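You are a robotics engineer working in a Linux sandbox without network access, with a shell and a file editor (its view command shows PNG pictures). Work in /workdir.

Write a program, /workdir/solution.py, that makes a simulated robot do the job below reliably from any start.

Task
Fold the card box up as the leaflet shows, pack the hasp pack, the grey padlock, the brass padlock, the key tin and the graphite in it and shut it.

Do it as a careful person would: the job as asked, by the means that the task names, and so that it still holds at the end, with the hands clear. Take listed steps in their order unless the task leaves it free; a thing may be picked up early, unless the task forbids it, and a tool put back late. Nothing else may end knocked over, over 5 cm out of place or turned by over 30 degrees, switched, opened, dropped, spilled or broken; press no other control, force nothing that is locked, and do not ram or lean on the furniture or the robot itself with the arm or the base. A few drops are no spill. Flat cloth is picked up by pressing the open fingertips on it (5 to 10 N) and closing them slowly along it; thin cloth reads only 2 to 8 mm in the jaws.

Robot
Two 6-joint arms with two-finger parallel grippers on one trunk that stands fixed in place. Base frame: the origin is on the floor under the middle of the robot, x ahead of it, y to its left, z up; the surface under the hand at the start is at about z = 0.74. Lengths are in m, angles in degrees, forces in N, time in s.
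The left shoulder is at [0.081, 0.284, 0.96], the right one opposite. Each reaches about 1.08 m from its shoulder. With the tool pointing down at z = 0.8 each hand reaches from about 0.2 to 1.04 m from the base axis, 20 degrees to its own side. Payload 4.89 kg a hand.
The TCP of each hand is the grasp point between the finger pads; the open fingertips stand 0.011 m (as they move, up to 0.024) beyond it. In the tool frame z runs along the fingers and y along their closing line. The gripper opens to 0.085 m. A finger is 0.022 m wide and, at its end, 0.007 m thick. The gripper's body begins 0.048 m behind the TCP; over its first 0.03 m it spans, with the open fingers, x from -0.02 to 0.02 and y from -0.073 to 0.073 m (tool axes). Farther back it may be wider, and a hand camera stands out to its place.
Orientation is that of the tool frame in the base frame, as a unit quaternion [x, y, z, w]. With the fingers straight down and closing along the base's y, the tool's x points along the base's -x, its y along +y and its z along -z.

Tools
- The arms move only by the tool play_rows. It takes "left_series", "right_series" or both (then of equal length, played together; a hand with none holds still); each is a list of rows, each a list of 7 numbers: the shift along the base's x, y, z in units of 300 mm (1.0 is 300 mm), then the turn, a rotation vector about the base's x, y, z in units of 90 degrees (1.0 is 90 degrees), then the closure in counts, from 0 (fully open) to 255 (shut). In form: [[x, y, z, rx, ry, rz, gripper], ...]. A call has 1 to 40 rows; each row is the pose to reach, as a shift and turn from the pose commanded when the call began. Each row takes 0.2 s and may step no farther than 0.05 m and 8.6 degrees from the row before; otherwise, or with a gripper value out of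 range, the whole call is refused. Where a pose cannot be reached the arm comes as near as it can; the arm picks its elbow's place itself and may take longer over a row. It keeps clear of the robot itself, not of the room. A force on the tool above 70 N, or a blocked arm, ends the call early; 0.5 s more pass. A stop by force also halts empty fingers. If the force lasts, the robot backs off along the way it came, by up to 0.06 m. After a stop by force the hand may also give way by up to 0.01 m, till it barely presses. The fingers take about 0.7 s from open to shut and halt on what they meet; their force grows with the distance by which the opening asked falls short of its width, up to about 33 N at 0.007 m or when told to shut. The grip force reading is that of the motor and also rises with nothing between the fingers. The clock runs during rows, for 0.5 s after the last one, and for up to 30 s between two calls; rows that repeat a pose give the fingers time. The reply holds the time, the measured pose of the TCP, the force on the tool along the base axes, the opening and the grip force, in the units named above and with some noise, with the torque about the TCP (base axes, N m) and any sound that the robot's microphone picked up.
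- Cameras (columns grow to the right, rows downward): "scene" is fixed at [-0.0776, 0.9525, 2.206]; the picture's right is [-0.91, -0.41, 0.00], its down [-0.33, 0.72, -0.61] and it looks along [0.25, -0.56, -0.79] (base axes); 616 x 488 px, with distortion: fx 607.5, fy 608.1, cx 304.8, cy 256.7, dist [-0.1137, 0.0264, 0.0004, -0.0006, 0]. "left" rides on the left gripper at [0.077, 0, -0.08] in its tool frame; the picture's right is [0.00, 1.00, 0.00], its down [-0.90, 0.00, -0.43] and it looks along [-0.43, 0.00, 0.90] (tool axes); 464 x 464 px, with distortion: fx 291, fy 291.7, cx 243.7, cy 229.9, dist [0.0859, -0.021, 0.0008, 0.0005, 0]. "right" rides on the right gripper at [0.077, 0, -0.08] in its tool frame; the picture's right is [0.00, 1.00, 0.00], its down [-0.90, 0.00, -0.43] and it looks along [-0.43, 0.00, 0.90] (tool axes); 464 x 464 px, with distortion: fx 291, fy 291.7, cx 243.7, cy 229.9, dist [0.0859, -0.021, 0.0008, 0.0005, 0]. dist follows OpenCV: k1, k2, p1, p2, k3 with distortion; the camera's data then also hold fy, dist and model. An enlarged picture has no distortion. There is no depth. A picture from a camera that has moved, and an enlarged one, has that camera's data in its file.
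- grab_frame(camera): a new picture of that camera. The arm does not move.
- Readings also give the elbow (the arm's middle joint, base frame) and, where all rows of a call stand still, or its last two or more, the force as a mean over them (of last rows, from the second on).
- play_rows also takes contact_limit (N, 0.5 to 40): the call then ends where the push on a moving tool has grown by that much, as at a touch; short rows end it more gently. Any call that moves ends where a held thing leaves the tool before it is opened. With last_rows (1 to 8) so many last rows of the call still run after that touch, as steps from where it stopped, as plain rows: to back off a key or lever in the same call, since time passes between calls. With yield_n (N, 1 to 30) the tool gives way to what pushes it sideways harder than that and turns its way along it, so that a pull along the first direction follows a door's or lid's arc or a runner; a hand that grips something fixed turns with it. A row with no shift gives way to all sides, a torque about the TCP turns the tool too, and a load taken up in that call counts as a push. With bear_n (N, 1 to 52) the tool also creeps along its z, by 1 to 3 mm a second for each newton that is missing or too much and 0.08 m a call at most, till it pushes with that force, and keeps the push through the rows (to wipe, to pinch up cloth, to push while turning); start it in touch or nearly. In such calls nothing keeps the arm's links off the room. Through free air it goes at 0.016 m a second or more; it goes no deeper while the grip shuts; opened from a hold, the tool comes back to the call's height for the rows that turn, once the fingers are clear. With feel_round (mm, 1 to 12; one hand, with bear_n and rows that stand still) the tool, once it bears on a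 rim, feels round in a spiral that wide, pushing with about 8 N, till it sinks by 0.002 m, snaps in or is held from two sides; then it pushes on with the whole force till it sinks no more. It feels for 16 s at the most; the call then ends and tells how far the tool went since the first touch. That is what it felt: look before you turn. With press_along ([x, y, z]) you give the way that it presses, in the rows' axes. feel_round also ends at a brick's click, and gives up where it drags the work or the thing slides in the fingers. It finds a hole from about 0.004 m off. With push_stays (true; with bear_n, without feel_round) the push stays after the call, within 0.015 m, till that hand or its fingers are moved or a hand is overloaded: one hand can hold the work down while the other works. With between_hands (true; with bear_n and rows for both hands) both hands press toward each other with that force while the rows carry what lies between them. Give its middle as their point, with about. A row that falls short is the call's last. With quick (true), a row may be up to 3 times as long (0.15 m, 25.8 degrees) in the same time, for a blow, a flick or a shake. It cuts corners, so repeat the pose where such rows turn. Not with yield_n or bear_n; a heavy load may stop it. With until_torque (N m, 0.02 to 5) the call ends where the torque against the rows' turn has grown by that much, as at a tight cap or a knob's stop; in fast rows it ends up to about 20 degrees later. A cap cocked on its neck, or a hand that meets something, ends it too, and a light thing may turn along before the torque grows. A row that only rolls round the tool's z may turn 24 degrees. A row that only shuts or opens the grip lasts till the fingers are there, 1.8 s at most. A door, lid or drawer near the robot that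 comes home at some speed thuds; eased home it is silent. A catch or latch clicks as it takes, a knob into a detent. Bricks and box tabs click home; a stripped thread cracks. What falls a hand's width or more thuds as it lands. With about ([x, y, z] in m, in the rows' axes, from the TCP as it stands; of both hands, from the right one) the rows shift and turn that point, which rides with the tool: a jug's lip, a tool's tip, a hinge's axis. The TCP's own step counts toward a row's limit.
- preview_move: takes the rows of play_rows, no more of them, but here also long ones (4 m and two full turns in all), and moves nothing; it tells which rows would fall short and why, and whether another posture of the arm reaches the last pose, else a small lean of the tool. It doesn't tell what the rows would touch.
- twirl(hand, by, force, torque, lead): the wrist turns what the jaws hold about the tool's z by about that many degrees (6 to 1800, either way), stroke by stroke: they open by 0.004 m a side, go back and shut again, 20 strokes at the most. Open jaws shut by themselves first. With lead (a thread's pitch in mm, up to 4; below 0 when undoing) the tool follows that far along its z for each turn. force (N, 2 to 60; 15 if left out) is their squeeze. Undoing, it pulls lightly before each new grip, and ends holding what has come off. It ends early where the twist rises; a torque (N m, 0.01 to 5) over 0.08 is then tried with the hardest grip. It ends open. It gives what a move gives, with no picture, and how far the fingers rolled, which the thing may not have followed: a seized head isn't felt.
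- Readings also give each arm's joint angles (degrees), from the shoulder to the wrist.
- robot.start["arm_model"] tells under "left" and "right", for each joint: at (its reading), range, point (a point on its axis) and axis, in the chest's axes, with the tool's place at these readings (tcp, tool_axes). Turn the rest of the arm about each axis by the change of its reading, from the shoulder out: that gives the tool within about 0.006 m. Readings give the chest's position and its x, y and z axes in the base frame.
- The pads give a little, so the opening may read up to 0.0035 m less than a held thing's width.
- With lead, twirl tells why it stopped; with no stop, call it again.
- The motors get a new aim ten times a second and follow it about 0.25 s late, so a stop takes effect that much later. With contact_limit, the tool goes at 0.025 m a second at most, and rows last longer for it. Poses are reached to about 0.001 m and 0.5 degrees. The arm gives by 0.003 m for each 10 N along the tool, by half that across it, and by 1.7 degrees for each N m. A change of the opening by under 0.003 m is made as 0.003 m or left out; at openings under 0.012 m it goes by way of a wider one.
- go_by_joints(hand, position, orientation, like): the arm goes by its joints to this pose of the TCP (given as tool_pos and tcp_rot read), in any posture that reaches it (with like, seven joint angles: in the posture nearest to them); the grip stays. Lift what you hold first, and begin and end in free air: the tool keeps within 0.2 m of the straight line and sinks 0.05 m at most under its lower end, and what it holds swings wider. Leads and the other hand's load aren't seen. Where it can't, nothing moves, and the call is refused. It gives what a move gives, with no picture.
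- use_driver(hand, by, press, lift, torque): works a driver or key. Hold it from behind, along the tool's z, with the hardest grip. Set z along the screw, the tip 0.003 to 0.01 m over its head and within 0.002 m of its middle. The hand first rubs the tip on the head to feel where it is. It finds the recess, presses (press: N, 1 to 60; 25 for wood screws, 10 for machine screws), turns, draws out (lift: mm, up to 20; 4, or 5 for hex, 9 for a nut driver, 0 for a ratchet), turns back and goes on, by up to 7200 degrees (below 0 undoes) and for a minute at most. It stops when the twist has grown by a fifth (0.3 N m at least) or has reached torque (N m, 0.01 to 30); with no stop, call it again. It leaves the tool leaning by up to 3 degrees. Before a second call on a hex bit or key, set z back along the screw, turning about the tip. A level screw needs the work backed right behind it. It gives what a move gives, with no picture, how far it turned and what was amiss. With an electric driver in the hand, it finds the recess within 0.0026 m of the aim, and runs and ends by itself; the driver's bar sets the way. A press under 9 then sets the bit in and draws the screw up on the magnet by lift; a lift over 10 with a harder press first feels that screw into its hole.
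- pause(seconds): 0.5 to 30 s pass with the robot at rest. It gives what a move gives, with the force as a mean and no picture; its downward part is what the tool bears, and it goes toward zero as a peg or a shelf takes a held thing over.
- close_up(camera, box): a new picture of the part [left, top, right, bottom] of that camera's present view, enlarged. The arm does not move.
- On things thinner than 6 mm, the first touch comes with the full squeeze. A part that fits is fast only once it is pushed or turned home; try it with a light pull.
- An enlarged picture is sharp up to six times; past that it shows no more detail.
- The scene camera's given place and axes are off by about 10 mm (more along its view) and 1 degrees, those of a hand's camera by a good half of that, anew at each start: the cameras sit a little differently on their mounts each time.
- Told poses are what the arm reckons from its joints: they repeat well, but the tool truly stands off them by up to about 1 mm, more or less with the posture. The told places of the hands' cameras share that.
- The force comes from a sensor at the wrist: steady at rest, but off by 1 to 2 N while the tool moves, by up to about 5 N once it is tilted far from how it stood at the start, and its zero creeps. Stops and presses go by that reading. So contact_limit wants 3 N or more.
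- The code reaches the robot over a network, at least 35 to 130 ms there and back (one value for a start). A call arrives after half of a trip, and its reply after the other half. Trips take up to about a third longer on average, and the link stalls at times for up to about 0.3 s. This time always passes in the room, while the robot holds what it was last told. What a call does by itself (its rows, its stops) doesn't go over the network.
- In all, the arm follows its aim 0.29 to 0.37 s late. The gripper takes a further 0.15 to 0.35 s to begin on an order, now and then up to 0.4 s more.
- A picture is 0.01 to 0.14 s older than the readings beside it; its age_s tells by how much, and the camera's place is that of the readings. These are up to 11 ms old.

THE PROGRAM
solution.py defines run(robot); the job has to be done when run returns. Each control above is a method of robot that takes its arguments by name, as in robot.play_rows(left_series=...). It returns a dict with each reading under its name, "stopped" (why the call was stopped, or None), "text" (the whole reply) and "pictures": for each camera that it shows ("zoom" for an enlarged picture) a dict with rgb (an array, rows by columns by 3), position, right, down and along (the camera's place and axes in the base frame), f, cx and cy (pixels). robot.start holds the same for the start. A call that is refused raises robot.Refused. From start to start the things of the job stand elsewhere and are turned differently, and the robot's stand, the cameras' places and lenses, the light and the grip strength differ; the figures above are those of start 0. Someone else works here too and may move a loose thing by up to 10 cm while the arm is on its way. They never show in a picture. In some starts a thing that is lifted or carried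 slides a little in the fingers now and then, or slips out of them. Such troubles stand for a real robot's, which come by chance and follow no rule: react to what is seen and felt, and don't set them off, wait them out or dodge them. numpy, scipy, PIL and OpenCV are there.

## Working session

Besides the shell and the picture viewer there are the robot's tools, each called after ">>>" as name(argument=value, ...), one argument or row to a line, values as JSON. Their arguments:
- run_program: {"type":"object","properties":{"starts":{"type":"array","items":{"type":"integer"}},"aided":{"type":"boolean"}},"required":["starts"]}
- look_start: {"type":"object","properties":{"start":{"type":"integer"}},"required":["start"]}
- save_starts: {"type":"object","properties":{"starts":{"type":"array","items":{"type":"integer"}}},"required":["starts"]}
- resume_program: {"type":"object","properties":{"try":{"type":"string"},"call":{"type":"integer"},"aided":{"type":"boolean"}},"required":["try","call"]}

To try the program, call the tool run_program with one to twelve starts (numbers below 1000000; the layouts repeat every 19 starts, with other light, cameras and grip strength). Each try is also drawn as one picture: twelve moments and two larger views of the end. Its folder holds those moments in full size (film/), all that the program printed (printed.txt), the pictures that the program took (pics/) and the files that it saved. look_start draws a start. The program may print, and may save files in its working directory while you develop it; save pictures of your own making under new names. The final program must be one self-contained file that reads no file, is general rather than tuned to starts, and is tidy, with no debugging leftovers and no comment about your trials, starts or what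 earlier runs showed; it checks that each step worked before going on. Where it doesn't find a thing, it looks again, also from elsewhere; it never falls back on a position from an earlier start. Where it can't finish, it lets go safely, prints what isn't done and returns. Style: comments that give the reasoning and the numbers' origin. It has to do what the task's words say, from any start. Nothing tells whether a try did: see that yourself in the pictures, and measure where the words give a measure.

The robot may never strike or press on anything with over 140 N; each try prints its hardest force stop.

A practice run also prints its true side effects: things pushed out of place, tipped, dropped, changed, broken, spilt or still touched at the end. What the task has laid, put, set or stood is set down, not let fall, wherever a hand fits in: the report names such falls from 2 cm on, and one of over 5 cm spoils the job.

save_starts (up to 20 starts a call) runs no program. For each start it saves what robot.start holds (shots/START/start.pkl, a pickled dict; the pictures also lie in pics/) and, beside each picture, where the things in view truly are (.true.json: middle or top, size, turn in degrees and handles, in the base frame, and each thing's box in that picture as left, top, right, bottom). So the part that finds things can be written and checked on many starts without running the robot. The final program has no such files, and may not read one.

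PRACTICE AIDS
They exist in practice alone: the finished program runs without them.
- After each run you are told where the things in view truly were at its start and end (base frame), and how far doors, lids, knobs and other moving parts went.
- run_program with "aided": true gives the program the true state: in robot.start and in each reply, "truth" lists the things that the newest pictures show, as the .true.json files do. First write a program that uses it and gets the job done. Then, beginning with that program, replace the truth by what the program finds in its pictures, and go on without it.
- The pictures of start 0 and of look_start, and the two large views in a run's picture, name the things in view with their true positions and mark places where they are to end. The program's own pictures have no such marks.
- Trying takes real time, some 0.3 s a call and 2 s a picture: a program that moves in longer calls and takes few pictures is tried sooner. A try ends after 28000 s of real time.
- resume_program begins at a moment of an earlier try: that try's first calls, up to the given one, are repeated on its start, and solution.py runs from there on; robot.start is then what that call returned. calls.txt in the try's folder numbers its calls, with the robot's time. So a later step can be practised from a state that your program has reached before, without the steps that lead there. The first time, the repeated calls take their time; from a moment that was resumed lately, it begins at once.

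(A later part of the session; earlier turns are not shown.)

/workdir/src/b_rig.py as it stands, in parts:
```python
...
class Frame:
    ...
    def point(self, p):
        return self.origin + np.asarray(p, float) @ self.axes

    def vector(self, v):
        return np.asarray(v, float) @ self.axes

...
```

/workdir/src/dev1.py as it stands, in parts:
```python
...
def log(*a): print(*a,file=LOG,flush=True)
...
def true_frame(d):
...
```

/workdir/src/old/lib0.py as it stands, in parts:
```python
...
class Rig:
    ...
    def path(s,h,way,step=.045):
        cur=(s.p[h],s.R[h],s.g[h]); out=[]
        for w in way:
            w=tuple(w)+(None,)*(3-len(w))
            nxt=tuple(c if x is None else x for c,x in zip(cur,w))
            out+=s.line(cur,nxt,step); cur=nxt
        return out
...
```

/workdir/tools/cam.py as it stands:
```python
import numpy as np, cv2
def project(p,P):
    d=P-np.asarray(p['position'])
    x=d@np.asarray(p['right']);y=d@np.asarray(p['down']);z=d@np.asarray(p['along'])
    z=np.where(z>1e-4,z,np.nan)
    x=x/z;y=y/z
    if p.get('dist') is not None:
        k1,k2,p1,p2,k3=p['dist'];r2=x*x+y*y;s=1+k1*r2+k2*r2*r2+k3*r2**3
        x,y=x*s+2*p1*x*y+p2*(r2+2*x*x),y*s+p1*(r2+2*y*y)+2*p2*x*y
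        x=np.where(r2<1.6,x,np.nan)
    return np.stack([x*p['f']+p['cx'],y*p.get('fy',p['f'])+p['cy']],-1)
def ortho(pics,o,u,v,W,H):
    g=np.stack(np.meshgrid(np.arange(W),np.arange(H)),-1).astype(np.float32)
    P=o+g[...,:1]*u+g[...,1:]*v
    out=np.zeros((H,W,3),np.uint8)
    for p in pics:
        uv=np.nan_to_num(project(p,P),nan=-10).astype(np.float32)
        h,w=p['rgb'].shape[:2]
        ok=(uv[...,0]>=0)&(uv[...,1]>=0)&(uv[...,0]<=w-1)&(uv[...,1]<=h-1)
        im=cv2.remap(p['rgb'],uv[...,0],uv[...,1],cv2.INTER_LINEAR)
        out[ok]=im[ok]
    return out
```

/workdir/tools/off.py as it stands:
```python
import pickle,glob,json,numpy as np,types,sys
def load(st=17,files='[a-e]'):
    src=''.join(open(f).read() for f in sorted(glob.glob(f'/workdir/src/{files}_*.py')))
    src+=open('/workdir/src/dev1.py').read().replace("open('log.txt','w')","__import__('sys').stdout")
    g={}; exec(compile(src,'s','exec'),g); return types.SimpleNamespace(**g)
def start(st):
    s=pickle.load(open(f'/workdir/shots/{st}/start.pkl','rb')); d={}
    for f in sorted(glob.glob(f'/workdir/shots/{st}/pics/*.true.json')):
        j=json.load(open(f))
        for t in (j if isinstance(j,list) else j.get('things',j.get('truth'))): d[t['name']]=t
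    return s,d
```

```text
truly, at the start (base frame, m): card box middle [0.492, -0.162, 0.741], turned 179.0 degrees; hasp pack middle [0.557, 0.122, 0.76], turned 105.0 degrees; card box inside top [0.492, -0.164, 0.743], turned 179.0 degrees; grey padlock middle [0.62, 0.22, 0.76], turned 105.0 degrees; brass padlock middle [0.645, 0.135, 0.759], turned 105.0 degrees; key tin middle [0.499, 0.213, 0.76], turned 105.0 degrees; graphite middle [0.488, 0.112, 0.76], turned 105.0 degrees; card box left back ear middle [0.616, -0.278, 0.741], turned to 0.0 degrees (shut 90.0, open 0.0); card box left lid wing middle [0.604, -0.39, 0.741], turned to 0.0 degrees (shut 90.0, open 0.0); card box left side middle [0.619, -0.165, 0.741], turned to 0.0 degrees (shut 90.0, open 0.0); card box back wall middle [0.49, -0.276, 0.741], turned to -0.0 degrees (shut 90.0, open 0.0); card box lid middle [0.488, -0.385, 0.741], turned to 0.0 degrees (shut 90.0, open 0.0); box leaflet middle [0.919, -0.169, 0.873], turned -108.0 degrees; card box left front ear middle [0.621, -0.05, 0.741], turned to -0.0 degrees (shut 90.0, open 0.0); shed set board middle [0.559, 0.162, 0.745], turned 105.0 degrees; card box lid flap middle [0.486, -0.489, 0.741], turned to 0.0 degrees (shut 90.0, open 0.0)
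truly, at the end (base frame, m): card box middle [0.492, -0.162, 0.741], turned 179.0 degrees; hasp pack middle [0.557, 0.122, 0.76], turned 105.0 degrees; card box inside top [0.492, -0.164, 0.743], turned 179.0 degrees; grey padlock middle [0.62, 0.22, 0.76], turned 105.0 degrees; brass padlock middle [0.645, 0.135, 0.759], turned 105.0 degrees; key tin middle [0.499, 0.213, 0.76], turned 105.0 degrees; graphite middle [0.488, 0.112, 0.76], turned 105.0 degrees; shed set board middle [0.559, 0.162, 0.745], turned 105.0 degrees; card box inner wall middle [0.496, 0.007, 0.741], turned to -0.0 degrees (shut 90.0, open 0.0); card box left front ear middle [0.621, -0.05, 0.741], turned to -0.0 degrees (shut 90.0, open 0.0); card box wall top middle [0.495, -0.021, 0.741], turned to -0.0 degrees (shut 90.0, open 0.0); card box front wall middle [0.495, -0.049, 0.741], turned to -0.0 degrees (shut 90.0, open 0.0); card box lid flap middle [0.486, -0.489, 0.741], turned to 0.0 degrees (shut 90.0, open 0.0); card box lid middle [0.488, -0.385, 0.741], turned to 0.0 degrees (shut 90.0, open 0.0); card box right front ear middle [0.369, -0.045, 0.741], turned to -0.0 degrees (shut 90.0, open 0.0); card box right lid wing middle [0.372, -0.386, 0.741], turned to 0.0 degrees (shut 90.0, open 0.0)
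truly, parts that move: card box left back ear turns from 90 (shut) to 0 (open) degrees: 0 at the start, 0 to 0 on the way, 0 at the end; card box left lid wing turns from 90 (shut) to 0 (open) degrees: 0 at the start, 0 to 0 on the way, 0 at the end; card box left side turns from 90 (shut) to 0 (open) degrees: 0 at the start, 0 to 0 on the way, 0 at the end; card box back wall turns from 90 (shut) to 0 (open) degrees: -0 at the start, -0 to -0 on the way, -0 at the end; card box lid turns from 90 (shut) to 0 (open) degrees: 0 at the start, 0 to 0 on the way, 0 at the end; card box left front ear turns from 90 (shut) to 0 (open) degrees: -0 at the start, -0 to -0 on the way, -0 at the end; card box lid flap turns from 90 (shut) to 0 (open) degrees: 0 at the start, 0 to 0 on the way, 0 at the end; card box inner wall turns from 90 (shut) to 0 (open) degrees: -0 at the start, -0 to -0 on the way, -0 at the end

start 10: the program ran to its end; ended at 34 s after 23 calls; force stops 0; side effects: none; picture: runs/041_start10/film.png
truly, at the start (base frame, m): card box middle [0.431, -0.202, 0.741], turned 174.0 degrees; hasp pack middle [0.469, 0.172, 0.76], turned -157.0 degrees; card box inside top [0.431, -0.204, 0.743], turned 174.0 degrees; brass padlock middle [0.444, 0.256, 0.759], turned -157.0 degrees; key tin middle [0.386, 0.102, 0.76], turned -157.0 degrees; graphite middle [0.488, 0.104, 0.76], turned -157.0 degrees; box leaflet middle [0.763, -0.225, 0.873], turned -103.0 degrees; card box left side middle [0.557, -0.215, 0.741], turned to 0.0 degrees (shut 90.0, open 0.0); card box left back ear middle [0.545, -0.328, 0.741], turned to 0.0 degrees (shut 90.0, open 0.0); card box left front ear middle [0.569, -0.101, 0.741], turned to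 -0.0 degrees (shut 90.0, open 0.0); card box back wall middle [0.42, -0.315, 0.741], turned to -0.0 degrees (shut 90.0, open 0.0); card box front wall middle [0.443, -0.089, 0.741], turned to -0.0 degrees (shut 90.0, open 0.0); card box wall top middle [0.446, -0.061, 0.741], turned to -0.0 degrees (shut 90.0, open 0.0); card box inner wall middle [0.449, -0.034, 0.741], turned to -0.0 degrees (shut 90.0, open 0.0); card box left lid wing middle [0.524, -0.438, 0.741], turned to 0.0 degrees (shut 90.0, open 0.0); card box right side middle [0.306, -0.189, 0.741], turned to 0.0 degrees (shut 90.0, open 0.0)
truly, at the end (base frame, m): card box middle [0.431, -0.202, 0.741], turned 174.0 degrees; hasp pack middle [0.469, 0.172, 0.76], turned -157.0 degrees; card box inside top [0.431, -0.204, 0.743], turned 174.0 degrees; grey padlock middle [0.364, 0.221, 0.76], turned -157.0 degrees; brass padlock middle [0.444, 0.256, 0.759], turned -157.0 degrees; key tin middle [0.386, 0.102, 0.76], turned -157.0 degrees; graphite middle [0.488, 0.104, 0.76], turned -157.0 degrees; shed set board middle [0.429, 0.168, 0.745], turned -157.0 degrees; card box inner wall middle [0.449, -0.034, 0.741], turned to -0.0 degrees (shut 90.0, open 0.0); card box wall top middle [0.446, -0.061, 0.741], turned to -0.0 degrees (shut 90.0, open 0.0); card box lid flap middle [0.398, -0.527, 0.741], turned to 0.0 degrees (shut 90.0, open 0.0); card box front wall middle [0.443, -0.089, 0.741], turned to -0.0 degrees (shut 90.0, open 0.0); card box left lid wing middle [0.524, -0.438, 0.741], turned to 0.0 degrees (shut 90.0, open 0.0); card box lid middle [0.409, -0.423, 0.741], turned to 0.0 degrees (shut 90.0, open 0.0); card box left front ear middle [0.569, -0.101, 0.741], turned to -0.0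 degrees (shut 90.0, open 0.0); card box right lid wing middle [0.293, -0.414, 0.741], turned to 0.0 degrees (shut 90.0, open 0.0)
truly, parts that move: card box left side turns from 90 (shut) to 0 (open) degrees: 0 at the start, 0 to 0 on the way, 0 at the end; card box left back ear turns from 90 (shut) to 0 (open) degrees: 0 at the start, 0 to 0 on the way, 0 at the end; card box left front ear turns from 90 (shut) to 0 (open) degrees: -0 at the start, -0 to -0 on the way, -0 at the end; card box back wall turns from 90 (shut) to 0 (open) degrees: -0 at the start, -0 to -0 on the way, -0 at the end; card box front wall turns from 90 (shut) to 0 (open) degrees: -0 at the start, -0 to -0 on the way, -0 at the end; card box wall top turns from 90 (shut) to 0 (open) degrees: -0 at the start, -0 to -0 on the way, -0 at the end; card box inner wall turns from 90 (shut) to 0 (open) degrees: -0 at the start, -0 to -0 on the way, -0 at the end; card box left lid wing turns from 90 (shut) to 0 (open) degrees: 0 at the start, 0 to 0 on the way, 0 at the end

start 11: the program ran to its end; ended at 31 s after 23 calls; force stops 0; side effects: none; picture: runs/041_start11/film.png
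truly, at the start (base frame, m): card box middle [0.44, -0.231, 0.741], turned 150.0 degrees; hasp pack middle [0.299, 0.197, 0.76], turned 7.0 degrees; card box inside top [0.439, -0.232, 0.743], turned 150.0 degrees; grey padlock middle [0.387, 0.121, 0.76], turned 7.0 degrees; brass padlock middle [0.299, 0.109, 0.759], turned 7.0 degrees; key tin middle [0.397, 0.242, 0.76], turned 7.0 degrees; graphite middle [0.298, 0.267, 0.76], turned 7.0 degrees; box leaflet middle [0.753, -0.13, 0.873], turned -82.0 degrees; card box left front ear middle [0.606, -0.194, 0.741], turned to -0.0 degrees (shut 90.0, open 0.0); card box front wall middle [0.496, -0.132, 0.741], turned to -0.0 degrees (shut 90.0, open 0.0); card box wall top middle [0.51, -0.108, 0.741], turned to -0.0 degrees (shut 90.0, open 0.0); card box inner wall middle [0.524, -0.084, 0.741], turned to -0.0 degrees (shut 90.0, open 0.0); card box left side middle [0.55, -0.294, 0.741], turned to 0.0 degrees (shut 90.0, open 0.0); card box right front ear middle [0.388, -0.069, 0.741], turned to -0.0 degrees (shut 90.0, open 0.0); card box left back ear middle [0.493, -0.392, 0.741], turned to 0.0 degrees (shut 90.0, open 0.0); card box back wall middle [0.384, -0.33, 0.741], turned to -0.0 degrees (shut 90.0, open 0.0)
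truly, at the end (base frame, m): card box middle [0.44, -0.231, 0.741], turned 150.0 degrees; hasp pack middle [0.299, 0.197, 0.76], turned 7.0 degrees; card box inside top [0.439, -0.232, 0.743], turned 150.0 degrees; grey padlock middle [0.387, 0.121, 0.76], turned 7.0 degrees; brass padlock middle [0.299, 0.109, 0.759], turned 7.0 degrees; key tin middle [0.397, 0.242, 0.76], turned 7.0 degrees; graphite middle [0.298, 0.267, 0.76], turned 7.0 degrees; shed set board middle [0.338, 0.19, 0.745], turned 7.0 degrees; card box right front ear middle [0.388, -0.069, 0.741], turned to -0.0 degrees (shut 90.0, open 0.0); card box inner wall middle [0.524, -0.084, 0.741], turned to -0.0 degrees (shut 90.0, open 0.0); card box wall top middle [0.51, -0.108, 0.741], turned to -0.0 degrees (shut 90.0, open 0.0); card box front wall middle [0.496, -0.132, 0.741], turned to -0.0 degrees (shut 90.0, open 0.0); card box right side middle [0.33, -0.168, 0.741], turned to 0.0 degrees (shut 90.0, open 0.0); card box left lid wing middle [0.429, -0.484, 0.741], turned to 0.0 degrees (shut 90.0, open 0.0); card box lid flap middle [0.278, -0.514, 0.741], turned to 0.0 degrees (shut 90.0, open 0.0); card box left back ear middle [0.493, -0.392, 0.741], turned to 0.0 degrees (shut 90.0, open 0.0)
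truly, parts that move: card box left front ear turns from 90 (shut) to 0 (open) degrees: -0 at the start, -0 to -0 on the way, -0 at the end; card box front wall turns from 90 (shut) to 0 (open) degrees: -0 at the start, -0 to -0 on the way, -0 at the end; card box wall top turns from 90 (shut) to 0 (open) degrees: -0 at the start, -0 to -0 on the way, -0 at the end; card box inner wall turns from 90 (shut) to 0 (open) degrees: -0 at the start, -0 to -0 on the way, -0 at the end; card box left side turns from 90 (shut) to 0 (open) degrees: 0 at the start, 0 to 0 on the way, 0 at the end; card box right front ear turns from 90 (shut) to 0 (open) degrees: -0 at the start, -0 to -0 on the way, -0 at the end; card box left back ear turns from 90 (shut) to 0 (open) degrees: 0 at the start, 0 to 0 on the way, 0 at the end; card box back wall turns from 90 (shut) to 0 (open) degrees: -0 at the start, -0 to -0 on the way, -0 at the end

start 12: the program ran to its end; ended at 33 s after 23 calls; force stops 0; side effects: none; picture: runs/041_start12/film.png
truly, at the start (base frame, m): card box middle [0.408, -0.21, 0.741], turned 158.0 degrees; hasp pack middle [0.555, 0.17, 0.76], turned -180.0 degrees; card box inside top [0.407, -0.212, 0.743], turned 158.0 degrees; grey padlock middle [0.477, 0.255, 0.76], turned -180.0 degrees; brass padlock middle [0.565, 0.258, 0.759], turned -180.0 degrees; key tin middle [0.452, 0.136, 0.76], turned -180.0 degrees; graphite middle [0.548, 0.1, 0.76], turned -180.0 degrees; box leaflet middle [0.769, -0.163, 0.873], turned -92.0 degrees; card box left front ear middle [0.567, -0.15, 0.741], turned to -0.0 degrees (shut 90.0, open 0.0); shed set board middle [0.517, 0.182, 0.745], turned -180.0 degrees; card box left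 side middle [0.525, -0.257, 0.741], turned to 0.0 degrees (shut 90.0, open 0.0); card box wall top middle [0.46, -0.079, 0.741], turned to -0.0 degrees (shut 90.0, open 0.0); card box inner wall middle [0.47, -0.053, 0.741], turned to -0.0 degrees (shut 90.0, open 0.0); card box front wall middle [0.45, -0.105, 0.741], turned to -0.0 degrees (shut 90.0, open 0.0); card box left back ear middle [0.483, -0.362, 0.741], turned to 0.0 degrees (shut 90.0, open 0.0); card box right front ear middle [0.333, -0.057, 0.741], turned to -0.0 degrees (shut 90.0, open 0.0)
truly, at the end (base frame, m): card box middle [0.408, -0.21, 0.741], turned 158.0 degrees; hasp pack middle [0.555, 0.17, 0.76], turned -180.0 degrees; card box inside top [0.407, -0.212, 0.743], turned 158.0 degrees; grey padlock middle [0.477, 0.255, 0.76], turned -180.0 degrees; brass padlock middle [0.565, 0.258, 0.759], turned -180.0 degrees; key tin middle [0.452, 0.136, 0.76], turned -180.0 degrees; graphite middle [0.548, 0.1, 0.76], turned -180.0 degrees; shed set board middle [0.517, 0.182, 0.745], turned -180.0 degrees; card box inner wall middle [0.47, -0.053, 0.741], turned to -0.0 degrees (shut 90.0, open 0.0); card box left lid wing middle [0.433, -0.463, 0.741], turned to 0.0 degrees (shut 90.0, open 0.0); card box wall top middle [0.46, -0.079, 0.741], turned to -0.0 degrees (shut 90.0, open 0.0); card box right front ear middle [0.333, -0.057, 0.741], turned to -0.0 degrees (shut 90.0, open 0.0); card box lid flap middle [0.288, -0.514, 0.741], turned to 0.0 degrees (shut 90.0, open 0.0); card box front wall middle [0.45, -0.105, 0.741], turned to -0.0 degrees (shut 90.0, open 0.0); card box lid middle [0.326, -0.417, 0.741], turned to 0.0 degrees (shut 90.0, open 0.0); card box left back ear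 middle [0.483, -0.362, 0.741], turned to 0.0 degrees (shut 90.0, open 0.0)
truly, parts that move: card box left front ear turns from 90 (shut) to 0 (open) degrees: -0 at the start, -0 to -0 on the way, -0 at the end; card box left side turns from 90 (shut) to 0 (open) degrees: 0 at the start, 0 to 0 on the way, 0 at the end; card box wall top turns from 90 (shut) to 0 (open) degrees: -0 at the start, -0 to -0 on the way, -0 at the end; card box inner wall turns from 90 (shut) to 0 (open) degrees: -0 at the start, -0 to -0 on the way, -0 at the end; card box front wall turns from 90 (shut) to 0 (open) degrees: -0 at the start, -0 to -0 on the way, -0 at the end; card box left back ear turns from 90 (shut) to 0 (open) degrees: 0 at the start, 0 to 0 on the way, 0 at the end; card box right front ear turns from 90 (shut) to 0 (open) degrees: -0 at the start, -0 to -0 on the way, -0 at the end; card box back wall turns from 90 (shut) to 0 (open) degrees: -0 at the start, -0 to -0 on the way, -0 at the end

start 13: the program ran to its end; ended at 33 s after 23 calls; force stops 0; side effects: none; picture: runs/041_start13/film.png
truly, at the start (base frame, m): card box middle [0.466, -0.139, 0.741], turned -155.0 degrees; hasp pack middle [0.387, 0.235, 0.76], turned -3.0 degrees; card box inside top [0.466, -0.14, 0.743], turned -155.0 degrees; grey padlock middle [0.46, 0.145, 0.76], turned -3.0 degrees; brass padlock middle [0.372, 0.148, 0.759], turned -3.0 degrees; key tin middle [0.491, 0.262, 0.76], turned -3.0 degrees; graphite middle [0.399, 0.304, 0.76], turned -3.0 degrees; card box left side middle [0.58, -0.085, 0.741], turned to 0.0 degrees (shut 90.0, open 0.0); box leaflet middle [0.797, -0.067, 0.873], turned -79.0 degrees; card box left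 back ear middle [0.628, -0.187, 0.741], turned to 0.0 degrees (shut 90.0, open 0.0); card box left front ear middle [0.53, 0.019, 0.741], turned to -0.0 degrees (shut 90.0, open 0.0); shed set board middle [0.424, 0.221, 0.745], turned -3.0 degrees; card box front wall middle [0.417, -0.036, 0.741], turned to -0.0 degrees (shut 90.0, open 0.0); card box back wall middle [0.514, -0.241, 0.741], turned to -0.0 degrees (shut 90.0, open 0.0); card box wall top middle [0.405, -0.011, 0.741], turned to -0.0 degrees (shut 90.0, open 0.0); card box inner wall middle [0.393, 0.014, 0.741], turned to -0.0 degrees (shut 90.0, open 0.0)
truly, at the end (base frame, m): card box middle [0.466, -0.139, 0.741], turned -155.0 degrees; hasp pack middle [0.387, 0.235, 0.76], turned -3.0 degrees; grey padlock middle [0.46, 0.145, 0.76], turned -3.0 degrees; brass padlock middle [0.372, 0.148, 0.759], turned -3.0 degrees; key tin middle [0.491, 0.262, 0.76], turned -3.0 degrees; graphite middle [0.399, 0.304, 0.76], turned -3.0 degrees; shed set board middle [0.424, 0.221, 0.745], turned -3.0 degrees; card box left front ear middle [0.53, 0.019, 0.741], turned to -0.0 degrees (shut 90.0, open 0.0); card box inner wall middle [0.393, 0.014, 0.741], turned to -0.0 degrees (shut 90.0, open 0.0); card box wall top middle [0.405, -0.011, 0.741], turned to -0.0 degrees (shut 90.0, open 0.0); card box front wall middle [0.417, -0.036, 0.741], turned to -0.0 degrees (shut 90.0, open 0.0); card box left side middle [0.58, -0.085, 0.741], turned to 0.0 degrees (shut 90.0, open 0.0); card box right front ear middle [0.303, -0.089, 0.741], turned to -0.0 degrees (shut 90.0, open 0.0); card box right lid wing middle [0.457, -0.392, 0.741], turned to 0.0 degrees (shut 90.0, open 0.0); card box lid flap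 middle [0.605, -0.434, 0.741], turned to 0.0 degrees (shut 90.0, open 0.0); box leaflet middle [0.797, -0.067, 0.873], turned -79.0 degrees
truly, parts that move: card box left side turns from 90 (shut) to 0 (open) degrees: 0 at the start, 0 to 0 on the way, 0 at the end; card box left back ear turns from 90 (shut) to 0 (open) degrees: 0 at the start, 0 to 0 on the way, 0 at the end; card box left front ear turns from 90 (shut) to 0 (open) degrees: -0 at the start, -0 to -0 on the way, -0 at the end; card box front wall turns from 90 (shut) to 0 (open) degrees: -0 at the start, -0 to -0 on the way, -0 at the end; card box back wall turns from 90 (shut) to 0 (open) degrees: -0 at the start, -0 to -0 on the way, -0 at the end; card box wall top turns from 90 (shut) to 0 (open) degrees: -0 at the start, -0 to -0 on the way, -0 at the end; card box inner wall turns from 90 (shut) to 0 (open) degrees: -0 at the start, -0 to -0 on the way, -0 at the end; card box lid turns from 90 (shut) to 0 (open) degrees: 0 at the start, 0 to 0 on the way, 0 at the end

start 15: the program ran to its end; ended at 31 s after 23 calls; force stops 0; side effects: none; picture: runs/041_start15/film.png
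truly, at the start (base frame, m): card box middle [0.482, -0.174, 0.741], turned -167.0 degrees; hasp pack middle [0.654, 0.168, 0.76], turned -105.0 degrees; card box inside top [0.482, -0.176, 0.743], turned -167.0 degrees; grey padlock middle [0.551, 0.115, 0.76], turned -105.0 degrees; brass padlock middle [0.572, 0.201, 0.759], turned -105.0 degrees; key tin middle [0.659, 0.06, 0.76], turned -105.0 degrees; graphite middle [0.72, 0.142, 0.76], turned -105.0 degrees; box leaflet middle [0.834, -0.323, 0.873], turned -90.0 degrees; card box left back ear middle [0.63, -0.257, 0.741], turned to 0.0 degrees (shut 90.0, open 0.0); card box left side middle [0.605, -0.146, 0.741], turned to 0.0 degrees (shut 90.0, open 0.0); card box left lid wing middle [0.645, -0.369, 0.741], turned to 0.0 degrees (shut 90.0, open 0.0); card box back wall middle [0.507, -0.285, 0.741], turned to -0.0 degrees (shut 90.0, open 0.0); card box lid middle [0.531, -0.391, 0.741], turned to 0.0 degrees (shut 90.0, open 0.0); card box left front ear middle [0.579, -0.034, 0.741], turned to -0.0 degrees (shut 90.0, open 0.0); shed set board middle [0.633, 0.135, 0.745], turned -105.0 degrees; card box lid flap middle [0.554, -0.493, 0.741], turned to 0.0 degrees (shut 90.0, open 0.0)
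truly, at the end (base frame, m): card box middle [0.482, -0.174, 0.741], turned -167.0 degrees; hasp pack middle [0.654, 0.168, 0.76], turned -105.0 degrees; card box inside top [0.482, -0.176, 0.743], turned -167.0 degrees; grey padlock middle [0.551, 0.115, 0.76], turned -105.0 degrees; brass padlock middle [0.572, 0.201, 0.759], turned -105.0 degrees; key tin middle [0.659, 0.06, 0.76], turned -105.0 degrees; graphite middle [0.72, 0.142, 0.76], turned -105.0 degrees; shed set board middle [0.633, 0.135, 0.745], turned -105.0 degrees; card box left front ear middle [0.579, -0.034, 0.741], turned to -0.0 degrees (shut 90.0, open 0.0); card box inner wall middle [0.445, -0.009, 0.741], turned to -0.0 degrees (shut 90.0, open 0.0); card box wall top middle [0.451, -0.036, 0.741], turned to -0.0 degrees (shut 90.0, open 0.0); card box front wall middle [0.457, -0.063, 0.741], turned to -0.0 degrees (shut 90.0, open 0.0); card box left side middle [0.605, -0.146, 0.741], turned to 0.0 degrees (shut 90.0, open 0.0); card box lid flap middle [0.554, -0.493, 0.741], turned to 0.0 degrees (shut 90.0, open 0.0); card box right lid wing middle [0.419, -0.42, 0.741], turned to 0.0 degrees (shut 90.0, open 0.0); card box lid middle [0.531, -0.391, 0.741], turned to 0.0 degrees (shut 90.0, open 0.0)
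truly, parts that move: card box left back ear turns from 90 (shut) to 0 (open) degrees: 0 at the start, 0 to 0 on the way, 0 at the end; card box left side turns from 90 (shut) to 0 (open) degrees: 0 at the start, 0 to 0 on the way, 0 at the end; card box left lid wing turns from 90 (shut) to 0 (open) degrees: 0 at the start, 0 to 0 on the way, 0 at the end; card box back wall turns from 90 (shut) to 0 (open) degrees: -0 at the start, -0 to -0 on the way, -0 at the end; card box lid turns from 90 (shut) to 0 (open) degrees: 0 at the start, 0 to 0 on the way, 0 at the end; card box left front ear turns from 90 (shut) to 0 (open) degrees: -0 at the start, -0 to -0 on the way, -0 at the end; card box lid flap turns from 90 (shut) to 0 (open) degrees: 0 at the start, 0 to 0 on the way, 0 at the end; card box right back ear turns from 90 (shut) to 0 (open) degrees: 0 at the start, 0 to 0 on the way, 0 at the end
```

>>> run_program(
  starts=[16,17,18],
  aided=true,
)

```text
start 16: the program ran to its end; ended at 34 s after 23 calls; force stops 0; side effects: none; picture: runs/042_start16/film.png
truly, at the start (base frame, m): card box middle [0.388, -0.232, 0.741], turned 175.0 degrees; hasp pack middle [0.597, 0.198, 0.76], turned -81.0 degrees; card box inside top [0.388, -0.234, 0.743], turned 175.0 degrees; grey padlock middle [0.525, 0.108, 0.76], turned -81.0 degrees; brass padlock middle [0.509, 0.194, 0.759], turned -81.0 degrees; key tin middle [0.646, 0.102, 0.76], turned -81.0 degrees; graphite middle [0.667, 0.202, 0.76], turned -81.0 degrees; box leaflet middle [0.742, -0.242, 0.873], turned -94.0 degrees; card box left side middle [0.514, -0.243, 0.741], turned to 0.0 degrees (shut 90.0, open 0.0); card box left back ear middle [0.504,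 -0.356, 0.741], turned to 0.0 degrees (shut 90.0, open 0.0); card box left front ear middle [0.524, -0.129, 0.741], turned to -0.0 degrees (shut 90.0, open 0.0); shed set board middle [0.591, 0.159, 0.745], turned -81.0 degrees; card box left lid wing middle [0.484, -0.467, 0.741], turned to 0.0 degrees (shut 90.0, open 0.0); card box back wall middle [0.378, -0.346, 0.741], turned to -0.0 degrees (shut 90.0, open 0.0); card box front wall middle [0.398, -0.119, 0.741], turned to -0.0 degrees (shut 90.0, open 0.0); card box wall top middle [0.401, -0.091, 0.741], turned to -0.0 degrees (shut 90.0, open 0.0)
truly, at the end (base frame, m): card box middle [0.388, -0.232, 0.741], turned 175.0 degrees; hasp pack middle [0.597, 0.198, 0.76], turned -81.0 degrees; card box inside top [0.388, -0.234, 0.743], turned 175.0 degrees; grey padlock middle [0.525, 0.108, 0.76], turned -81.0 degrees; brass padlock middle [0.509, 0.194, 0.759], turned -81.0 degrees; key tin middle [0.646, 0.102, 0.76], turned -81.0 degrees; graphite middle [0.667, 0.202, 0.76], turned -81.0 degrees; shed set board middle [0.591, 0.159, 0.745], turned -81.0 degrees; card box inner wall middle [0.403, -0.064, 0.741], turned to -0.0 degrees (shut 90.0, open 0.0); card box wall top middle [0.401, -0.091, 0.741], turned to -0.0 degrees (shut 90.0, open 0.0); card box left front ear middle [0.524, -0.129, 0.741], turned to -0.0 degrees (shut 90.0, open 0.0); card box front wall middle [0.398, -0.119, 0.741], turned to -0.0 degrees (shut 90.0, open 0.0); card box lid flap middle [0.36, -0.557, 0.741], turned to 0.0 degrees (shut 90.0, open 0.0); card box left lid wing middle [0.484, -0.467, 0.741], turned to 0.0 degrees (shut 90.0, open 0.0); card box right front ear middle [0.273, -0.107, 0.741], turned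 to -0.0 degrees (shut 90.0, open 0.0); card box lid middle [0.369, -0.454, 0.741], turned to 0.0 degrees (shut 90.0, open 0.0)
truly, parts that move: card box left side turns from 90 (shut) to 0 (open) degrees: 0 at the start, 0 to 0 on the way, 0 at the end; card box left back ear turns from 90 (shut) to 0 (open) degrees: 0 at the start, 0 to 0 on the way, 0 at the end; card box left front ear turns from 90 (shut) to 0 (open) degrees: -0 at the start, -0 to -0 on the way, -0 at the end; card box left lid wing turns from 90 (shut) to 0 (open) degrees: 0 at the start, 0 to 0 on the way, 0 at the end; card box back wall turns from 90 (shut) to 0 (open) degrees: -0 at the start, -0 to -0 on the way, -0 at the end; card box front wall turns from 90 (shut) to 0 (open) degrees: -0 at the start, -0 to -0 on the way, -0 at the end; card box wall top turns from 90 (shut) to 0 (open) degrees: -0 at the start, -0 to -0 on the way, -0 at the end; card box right side turns from 90 (shut) to 0 (open) degrees: 0 at the start, 0 to 0 on the way, 0 at the end

start 17: the program ran to its end; ended at 33 s after 23 calls; force stops 0; side effects: none; picture: runs/042_start17/film.png
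truly, at the start (base frame, m): card box middle [0.435, -0.168, 0.741], turned 166.0 degrees; hasp pack middle [0.537, 0.242, 0.76], turned -45.0 degrees; card box inside top [0.434, -0.17, 0.743], turned 166.0 degrees; grey padlock middle [0.533, 0.126, 0.76], turned -45.0 degrees; brass padlock middle [0.469, 0.186, 0.759], turned -45.0 degrees; key tin middle [0.634, 0.193, 0.76], turned -45.0 degrees; graphite middle [0.592, 0.286, 0.76], turned -45.0 degrees; box leaflet middle [0.832, -0.185, 0.873], turned -89.0 degrees; card box left front ear middle [0.585, -0.088, 0.741], turned to -0.0 degrees (shut 90.0, open 0.0); card box left side middle [0.557, -0.199, 0.741], turned to 0.0 degrees (shut 90.0, open 0.0); card box left back ear middle [0.529, -0.309, 0.741], turned to 0.0 degrees (shut 90.0, open 0.0); shed set board middle [0.556, 0.207, 0.745], turned -45.0 degrees; card box front wall middle [0.463, -0.058, 0.741], turned to -0.0 degrees (shut 90.0, open 0.0); card box wall top middle [0.469, -0.031, 0.741], turned to -0.0 degrees (shut 90.0, open 0.0); card box inner wall middle [0.476, -0.004, 0.741], turned to -0.0 degrees (shut 90.0, open 0.0); card box back wall middle [0.407, -0.279, 0.741], turned to -0.0 degrees (shut 90.0, open 0.0)
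truly, at the end (base frame, m): card box middle [0.435, -0.168, 0.741], turned 166.0 degrees; hasp pack middle [0.537, 0.242, 0.76], turned -45.0 degrees; card box inside top [0.434, -0.17, 0.743], turned 166.0 degrees; grey padlock middle [0.533, 0.126, 0.76], turned -45.0 degrees; brass padlock middle [0.469, 0.186, 0.759], turned -45.0 degrees; key tin middle [0.634, 0.193, 0.76], turned -45.0 degrees; graphite middle [0.592, 0.286, 0.76], turned -45.0 degrees; shed set board middle [0.556, 0.207, 0.745], turned -45.0 degrees; card box inner wall middle [0.476, -0.004, 0.741], turned to -0.0 degrees (shut 90.0, open 0.0); card box wall top middle [0.469, -0.031, 0.741], turned to -0.0 degrees (shut 90.0, open 0.0); card box front wall middle [0.463, -0.058, 0.741], turned to -0.0 degrees (shut 90.0, open 0.0); card box left front ear middle [0.585, -0.088, 0.741], turned to -0.0 degrees (shut 90.0, open 0.0); card box left side middle [0.557, -0.199, 0.741], turned to 0.0 degrees (shut 90.0, open 0.0); card box lid flap middle [0.354, -0.485, 0.741], turned to 0.0 degrees (shut 90.0, open 0.0); card box left lid wing middle [0.492, -0.415, 0.741], turned to 0.0 degrees (shut 90.0, open 0.0); card box lid middle [0.38, -0.384, 0.741], turned to -0.0 degrees (shut 90.0, open 0.0)
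truly, parts that move: card box left front ear turns from 90 (shut) to 0 (open) degrees: -0 at the start, -0 to -0 on the way, -0 at the end; card box left side turns from 90 (shut) to 0 (open) degrees: 0 at the start, 0 to 0 on the way, 0 at the end; card box left back ear turns from 90 (shut) to 0 (open) degrees: 0 at the start, 0 to 0 on the way, 0 at the end; card box front wall turns from 90 (shut) to 0 (open) degrees: -0 at the start, -0 to -0 on the way, -0 at the end; card box wall top turns from 90 (shut) to 0 (open) degrees: -0 at the start, -0 to -0 on the way, -0 at the end; card box inner wall turns from 90 (shut) to 0 (open) degrees: -0 at the start, -0 to -0 on the way, -0 at the end; card box back wall turns from 90 (shut) to 0 (open) degrees: -0 at the start, -0 to -0 on the way, -0 at the end; card box left lid wing turns from 90 (shut) to 0 (open) degrees: 0 at the start, 0 to 0 on the way, 0 at the end

start 18: the program ran to its end; ended at 20 s after 15 calls; force stops 0; side effects: none; picture: runs/042_start18/film.png
truly, at the start (base frame, m): card box middle [0.52, -0.228, 0.741], turned 156.0 degrees; hasp pack middle [0.639, 0.111, 0.76], turned 123.0 degrees; card box inside top [0.52, -0.23, 0.743], turned 156.0 degrees; grey padlock middle [0.668, 0.223, 0.76], turned 123.0 degrees; brass padlock middle [0.718, 0.15, 0.759], turned 123.0 degrees; key tin middle [0.555, 0.179, 0.76], turned 123.0 degrees; graphite middle [0.576, 0.079, 0.76], turned 123.0 degrees; box leaflet middle [0.865, -0.249, 0.873], turned -102.0 degrees; card box left side middle [0.635, -0.281, 0.741], turned to 0.0 degrees (shut 90.0, open 0.0); shed set board middle [0.628, 0.149, 0.745], turned 123.0 degrees; card box left back ear middle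 [0.588, -0.384, 0.741], turned to 0.0 degrees (shut 90.0, open 0.0); card box left front ear middle [0.683, -0.176, 0.741], turned to -0.0 degrees (shut 90.0, open 0.0); card box left lid wing middle [0.533, -0.482, 0.741], turned to 0.0 degrees (shut 90.0, open 0.0); card box back wall middle [0.473, -0.332, 0.741], turned to -0.0 degrees (shut 90.0, open 0.0); card box front wall middle [0.567, -0.125, 0.741], turned to -0.0 degrees (shut 90.0, open 0.0); card box wall top middle [0.579, -0.099, 0.741], turned to -0.0 degrees (shut 90.0, open 0.0)
truly, at the end (base frame, m): card box middle [0.52, -0.228, 0.741], turned 156.0 degrees; hasp pack middle [0.639, 0.111, 0.76], turned 123.0 degrees; card box inside top [0.52, -0.23, 0.743], turned 156.0 degrees; grey padlock middle [0.668, 0.223, 0.76], turned 123.0 degrees; brass padlock middle [0.718, 0.15, 0.759], turned 123.0 degrees; key tin middle [0.555, 0.179, 0.76], turned 123.0 degrees; graphite middle [0.576, 0.079, 0.76], turned 123.0 degrees; card box back wall middle [0.473, -0.332, 0.741], turned to -0.0 degrees (shut 90.0, open 0.0); card box lid flap middle [0.385, -0.526, 0.741], turned to 0.0 degrees (shut 90.0, open 0.0); card box left back ear middle [0.588, -0.384, 0.741], turned to 0.0 degrees (shut 90.0, open 0.0); card box right back ear middle [0.359, -0.279, 0.741], turned to 0.0 degrees (shut 90.0, open 0.0); card box left side middle [0.635, -0.281, 0.741], turned to 0.0 degrees (shut 90.0, open 0.0); card box left lid wing middle [0.533, -0.482, 0.741], turned to 0.0 degrees (shut 90.0, open 0.0); card box right side middle [0.405, -0.176, 0.741], turned to 0.0 degrees (shut 90.0, open 0.0); card box lid middle [0.428, -0.431, 0.741], turned to -0.0 degrees (shut 90.0, open 0.0); card box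 front wall middle [0.567, -0.125, 0.741], turned to -0.0 degrees (shut 90.0, open 0.0)
truly, parts that move: card box left side turns from 90 (shut) to 0 (open) degrees: 0 at the start, 0 to 0 on the way, 0 at the end; card box left back ear turns from 90 (shut) to 0 (open) degrees: 0 at the start, 0 to 0 on the way, 0 at the end; card box left front ear turns from 90 (shut) to 0 (open) degrees: -0 at the start, -0 to -0 on the way, -0 at the end; card box left lid wing turns from 90 (shut) to 0 (open) degrees: 0 at the start, 0 to 0 on the way, 0 at the end; card box back wall turns from 90 (shut) to 0 (open) degrees: -0 at the start, -0 to -0 on the way, -0 at the end; card box front wall turns from 90 (shut) to 0 (open) degrees: -0 at the start, -0 to -0 on the way, -0 at the end; card box wall top turns from 90 (shut) to 0 (open) degrees: -0 at the start, -0 to -0 on the way, -0 at the end; card box right side turns from 90 (shut) to 0 (open) degrees: 0 at the start, 0 to 0 on the way, 0 at the end
```

```bash
cd /workdir; cat runs/041_start{4,5}/log.txt runs/042_start18/log.txt; cat >> tools/off.py <<'E'
def survey(st):
    f=glob.glob(f'/workdir/runs/04[012]_start{st}/data.pkl')[0]
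    D=pickle.load(open(f,'rb')); d={}
    for x in D[::-1]:
        for t in x[3] or []: d[t['name']]=t
    return D,{**start(st)[1],**d}
E
cat > /tmp/a.py <<'E'
import sys; sys.path.insert(0,'/workdir/tools')
from off import *
import cv2
from cam import *
S=load()
# colour statistics of card / wood / others per picture, using the true frame
out=[]
for st in range(19):
    D,d=survey(st); B=S.true_frame(d)
    r=[]
    for tag,h,p,_ in (D[0],D[1]):
        def col(pts):
            uv=project(p,np.array([B.point(q) for q in pts])/1000); ok=np.all((uv>3)&(uv<460),1); uv=uv[ok].astype(int)
            return p['rgb'][uv[:,1],uv[:,0]].astype(float)
        rng=np.random.default_rng(0)
        c=col(np.c_[rng.uniform(-90,90,400),rng.uniform(-290,180,400),np.full(400,3)])
        f=lambda c:(np.log((c[:,0]+5)/(c[:,2]+5)),np.log((c[:,0]+5)/(c[:,1]+5)))
        im=p['rgb'][120:280].reshape(-1,3).astype(float); a,b=f(im); w=im[(a>1.0)]
        s=''
        for x in (c,w):
            if len(x)>5:
                a,b=f(x); s+=' rgb%s RB %s RG %s |'%(np.median(x,0).astype(int),np.percentile(a,[5,50,95]).round(2),np.percentile(b,[5,50,95]).round(2))
        np.set_printoptions(precision=2)
        if h=='right' or st%4==0: print(st,h[0],s)
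E
python3 /tmp/a.py
```

```text
TROUBLE no free way was found for the arms
20.5 15.020588636398315 1798579831.0973554
TROUBLE no free way was found for the arms
20.4 14.89809513092041 1798579813.9184635
TROUBLE no free way was found for the arms
19.8 15.194698333740234 1798579905.3612943
0 l  rgb[161 133  99] RB [0.4 0.5 0.5] RG [0.2 0.2 0.2] | rgb[174 102  29] RB [1.2 1.6 2.4] RG [0.4 0.5 0.7] |
0 r  rgb[161 130  98] RB [0.45 0.48 0.51] RG [0.19 0.2  0.22] | rgb[153  89  27] RB [1.16 1.6  2.12] RG [0.45 0.52 0.67] |
1 r  rgb[154 123  86] RB [0.53 0.56 0.59] RG [0.21 0.22 0.24] | rgb[148  84  22] RB [1.09 1.7  2.35] RG [0.44 0.54 0.66] |
2 r  rgb[160 136  98] RB [0.45 0.48 0.5 ] RG [0.15 0.16 0.18] | rgb[149  89  23] RB [1.41 1.7  2.23] RG [0.43 0.5  0.6 ] |
3 r  rgb[175 143 103] RB [0.49 0.52 0.55] RG [0.19 0.2  0.21] | rgb[162  94  26] RB [1.17 1.7  2.27] RG [0.45 0.53 0.65] |
4 l  rgb[227 188 140] RB [0.45 0.47 0.5 ] RG [0.18 0.19 0.21] | rgb[251 160  48] RB [1.07 1.55 2.17] RG [0.26 0.44 0.59] |
4 r  rgb[173 136  94] RB [0.55 0.58 0.6 ] RG [0.22 0.23 0.24] | rgb[180 102  30] RB [1.11 1.61 2.27] RG [0.44 0.53 0.65] |
5 r  rgb[163 134  90] RB [0.56 0.58 0.62] RG [0.19 0.2  0.22] | rgb[208 126  39] RB [1.07 1.56 2.16] RG [0.39 0.48 0.6 ] |
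6 r  rgb[187 149 105] RB [0.53 0.56 0.59] RG [0.21 0.22 0.23] | rgb[175 101  31] RB [1.11 1.61 2.13] RG [0.42 0.52 0.65] |
7 r  rgb[155 127  89] RB [0.5  0.53 0.56] RG [0.18 0.2  0.22] | rgb[150  89  23] RB [1.12 1.7  2.39] RG [0.43 0.52 0.64] |
8 l  rgb[192 160 111] RB [0.51 0.53 0.56] RG [0.17 0.18 0.19] | rgb[221 137  43] RB [1.07 1.51 2.21] RG [0.37 0.46 0.62] |
8 r  rgb[236 193 139] RB [0.49 0.52 0.54] RG [0.19 0.2  0.2 ] | rgb[217 129  38] RB [1.25 1.64 2.07] RG [0.42 0.5  0.62] |
9 r  rgb[177 148 105] RB [0.47 0.5  0.53] RG [0.15 0.17 0.18] | rgb[171 103  29] RB [1.11 1.63 2.12] RG [0.41 0.49 0.6 ] |
10 r  rgb[156 132  99] RB [0.42 0.44 0.47] RG [0.15 0.16 0.18] | rgb[152  91  25] RB [1.26 1.63 2.25] RG [0.41 0.49 0.64] |
11 r  rgb[168 135  97] RB [0.51 0.53 0.57] RG [0.2  0.21 0.23] | rgb[172  99  27] RB [1.13 1.7  2.24] RG [0.45 0.53 0.68] |
12 l  rgb[162 133 101] RB [0.43 0.45 0.47] RG [0.18 0.19 0.21] | rgb[178 103  32] RB [1.07 1.58 2.31] RG [0.42 0.52 0.71] |
12 r  rgb[138 119  93] RB [0.35 0.38 0.42] RG [0.12 0.14 0.16] | rgb[135  83  24] RB [1.26 1.57 2.02] RG [0.4  0.46 0.58] |
13 r  rgb[154 126  89] RB [0.5  0.52 0.55] RG [0.18 0.19 0.21] | rgb[154  89  24] RB [1.37 1.69 2.17] RG [0.45 0.52 0.64] |
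14 r  rgb[145 112  75] RB [0.59 0.62 0.64] RG [0.23 0.25 0.26] | rgb[138  76  17] RB [1.58 1.87 2.36] RG [0.51 0.57 0.66] |
15 r  rgb[153 123  85] RB [0.53 0.56 0.6 ] RG [0.2  0.21 0.23] | rgb[147  84  22] RB [1.16 1.72 2.26] RG [0.44 0.53 0.66] |
16 l  rgb[175 142 101] RB [0.5  0.53 0.56] RG [0.19 0.2  0.21] | rgb[188 111  30] RB [1.1  1.69 2.47] RG [0.4  0.51 0.67] |
16 r  rgb[186 144  96] RB [0.61 0.63 0.68] RG [0.24 0.25 0.26] | rgb[182 102  25] RB [1.17 1.82 2.45] RG [0.47 0.56 0.72] |
17 r  rgb[162 130  92] RB [0.52 0.54 0.57] RG [0.2  0.21 0.23] | rgb[156  89  23] RB [1.3  1.74 2.37] RG [0.47 0.54 0.67] |
18 r  rgb[198 158 108] RB [0.56 0.58 0.61] RG [0.21 0.22 0.23] | rgb[196 113  33] RB [1.09 1.64 2.27] RG [0.43 0.53 0.68] |
```

```bash
cd /workdir && cat > /tmp/a.py <<'E'
import sys; sys.path.insert(0,'/workdir/tools')
from off import *
import cv2
from cam import *
from scipy.optimize import least_squares
S=load()
# align each calibration picture to a reference orthophoto by ECC (homography), then average
k=2; W,H=340*k,580*k
def orth(p,B):
    o=B.point((-170,215,3))/1000
    return ortho([p],o,B.vector((1/k,0,0))/1000,B.vector((0,-1/k,0))/1000,W,H)
ims=[]
for st in range(19):
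    D,d=survey(st); B=S.true_frame(d)
    for tag,h,p,_ in D:
        if tag=='cal' or (tag,h)==('over','right'): ims.append(orth(p,B))
def ev(im):
    im=im.astype(np.float32); b=(im[...,2]+4)/(im[...,0]+4); g=(im[...,1]+4)/(im[...,0]+4)
    known=(b<.78)&(g<.95)&(im[...,0]>60); known=cv2.erode(known.astype(np.uint8),np.ones((7,7)))
    return np.clip((b-.40)/.12,-1,1).astype(np.float32),known
E=[ev(i) for i in ims]; Ms=[np.eye(3,dtype=np.float32) for _ in ims]
for it in range(3):
    acc=np.zeros((H,W)); n=np.zeros((H,W))+1e-3; col=np.zeros((H,W,3))
    for (e,m),M,im in zip(E,Ms,ims):
        f=lambda x:cv2.warpPerspective(x.astype(np.float32),M,(W,H),flags=cv2.INTER_LINEAR|cv2.WARP_INVERSE_MAP)
        mm=f(m)>.99; acc+=f(e)*mm; n+=mm; col+=f(im)*mm[...,None]
    ref=(acc/n).astype(np.float32); col/=n[...,None]
    if it==2: break
    for i,(e,m) in enumerate(E):
        try: _,Ms[i]=cv2.findTransformECC(ref,e,Ms[i].copy(),cv2.MOTION_HOMOGRAPHY,(3,25,1e-5),m,5)
        except cv2.error: print('fail',i)
    print(it,np.mean(Ms,0).round(4).tolist())
np.save('/tmp/ref.npy',ref); cv2.imwrite('/tmp/col.png',col[...,::-1])
r=(ref[:,1:]+ref[:,:0:-1])/2
c=max(cv2.findContours((cv2.resize(r,None,fx=2,fy=2)>0).astype(np.uint8),cv2.RETR_EXTERNAL,cv2.CHAIN_APPROX_NONE)[0],key=len)
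q=cv2.approxPolyDP(c,2.0,True)[:,0].astype(float); q=(q+.5)/2-.5
q=np.c_[(q[:,0]+1)/k-170,215-q[:,1]/k]; print(q[q[:,0]>0].round(1).tolist())
E
time python3 /tmp/a.py
```

```text
0 [[0.9958000183105469, 0.0010999999940395355, 1.024899959564209], [-0.00139999995008111, 1.0017000436782837, -1.0855000019073486], [-0.0, 0.0, 1.0]]
1 [[0.9929999709129333, 0.0010000000474974513, 1.52839994430542], [-0.004399999976158142, 1.0010000467300415, -0.4851999878883362], [-0.0, 0.0, 1.0]]
[[79.9, -348.4], [81.4, -347.4], [82.9, -343.6], [92.4, -310.4], [94.1, -308.4], [97.9, -306.6], [99.4, -301.4], [101.9, -299.6], [136.1, -286.4], [138.6, -284.6], [139.4, -282.4], [139.1, -190.6], [130.6, -173.4], [121.1, -159.4], [111.4, -149.9], [105.6, -146.4], [100.1, -144.9], [98.9, -143.4], [98.9, -140.9], [102.9, -138.4], [104.1, -134.4], [105.4, -141.6], [107.4, -143.1], [138.6, -142.6], [141.4, -139.9], [149.9, -121.9], [149.9, -88.6], [151.4, -85.4], [151.9, -81.1], [151.9, 83.1], [149.9, 89.1], [150.1, 125.9], [141.1, 143.9], [137.9, 146.4], [108.1, 146.6], [105.4, 144.9], [104.9, 141.6], [103.6, 140.1], [101.6, 140.1], [100.4, 141.1], [97.4, 188.4], [96.4, 191.9], [94.9, 192.9], [76.9, 193.1], [70.1, 196.1], [42.4, 196.1], [37.9, 193.6], [33.4, 193.1]][ WARN:0@123.278] global loadsave.cpp:1063 imwrite_ Unsupported depth image for selected encoder is fallbacked to CV_8U.

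real	2m3.533s
user	2m23.055s
sys	0m5.203s
```

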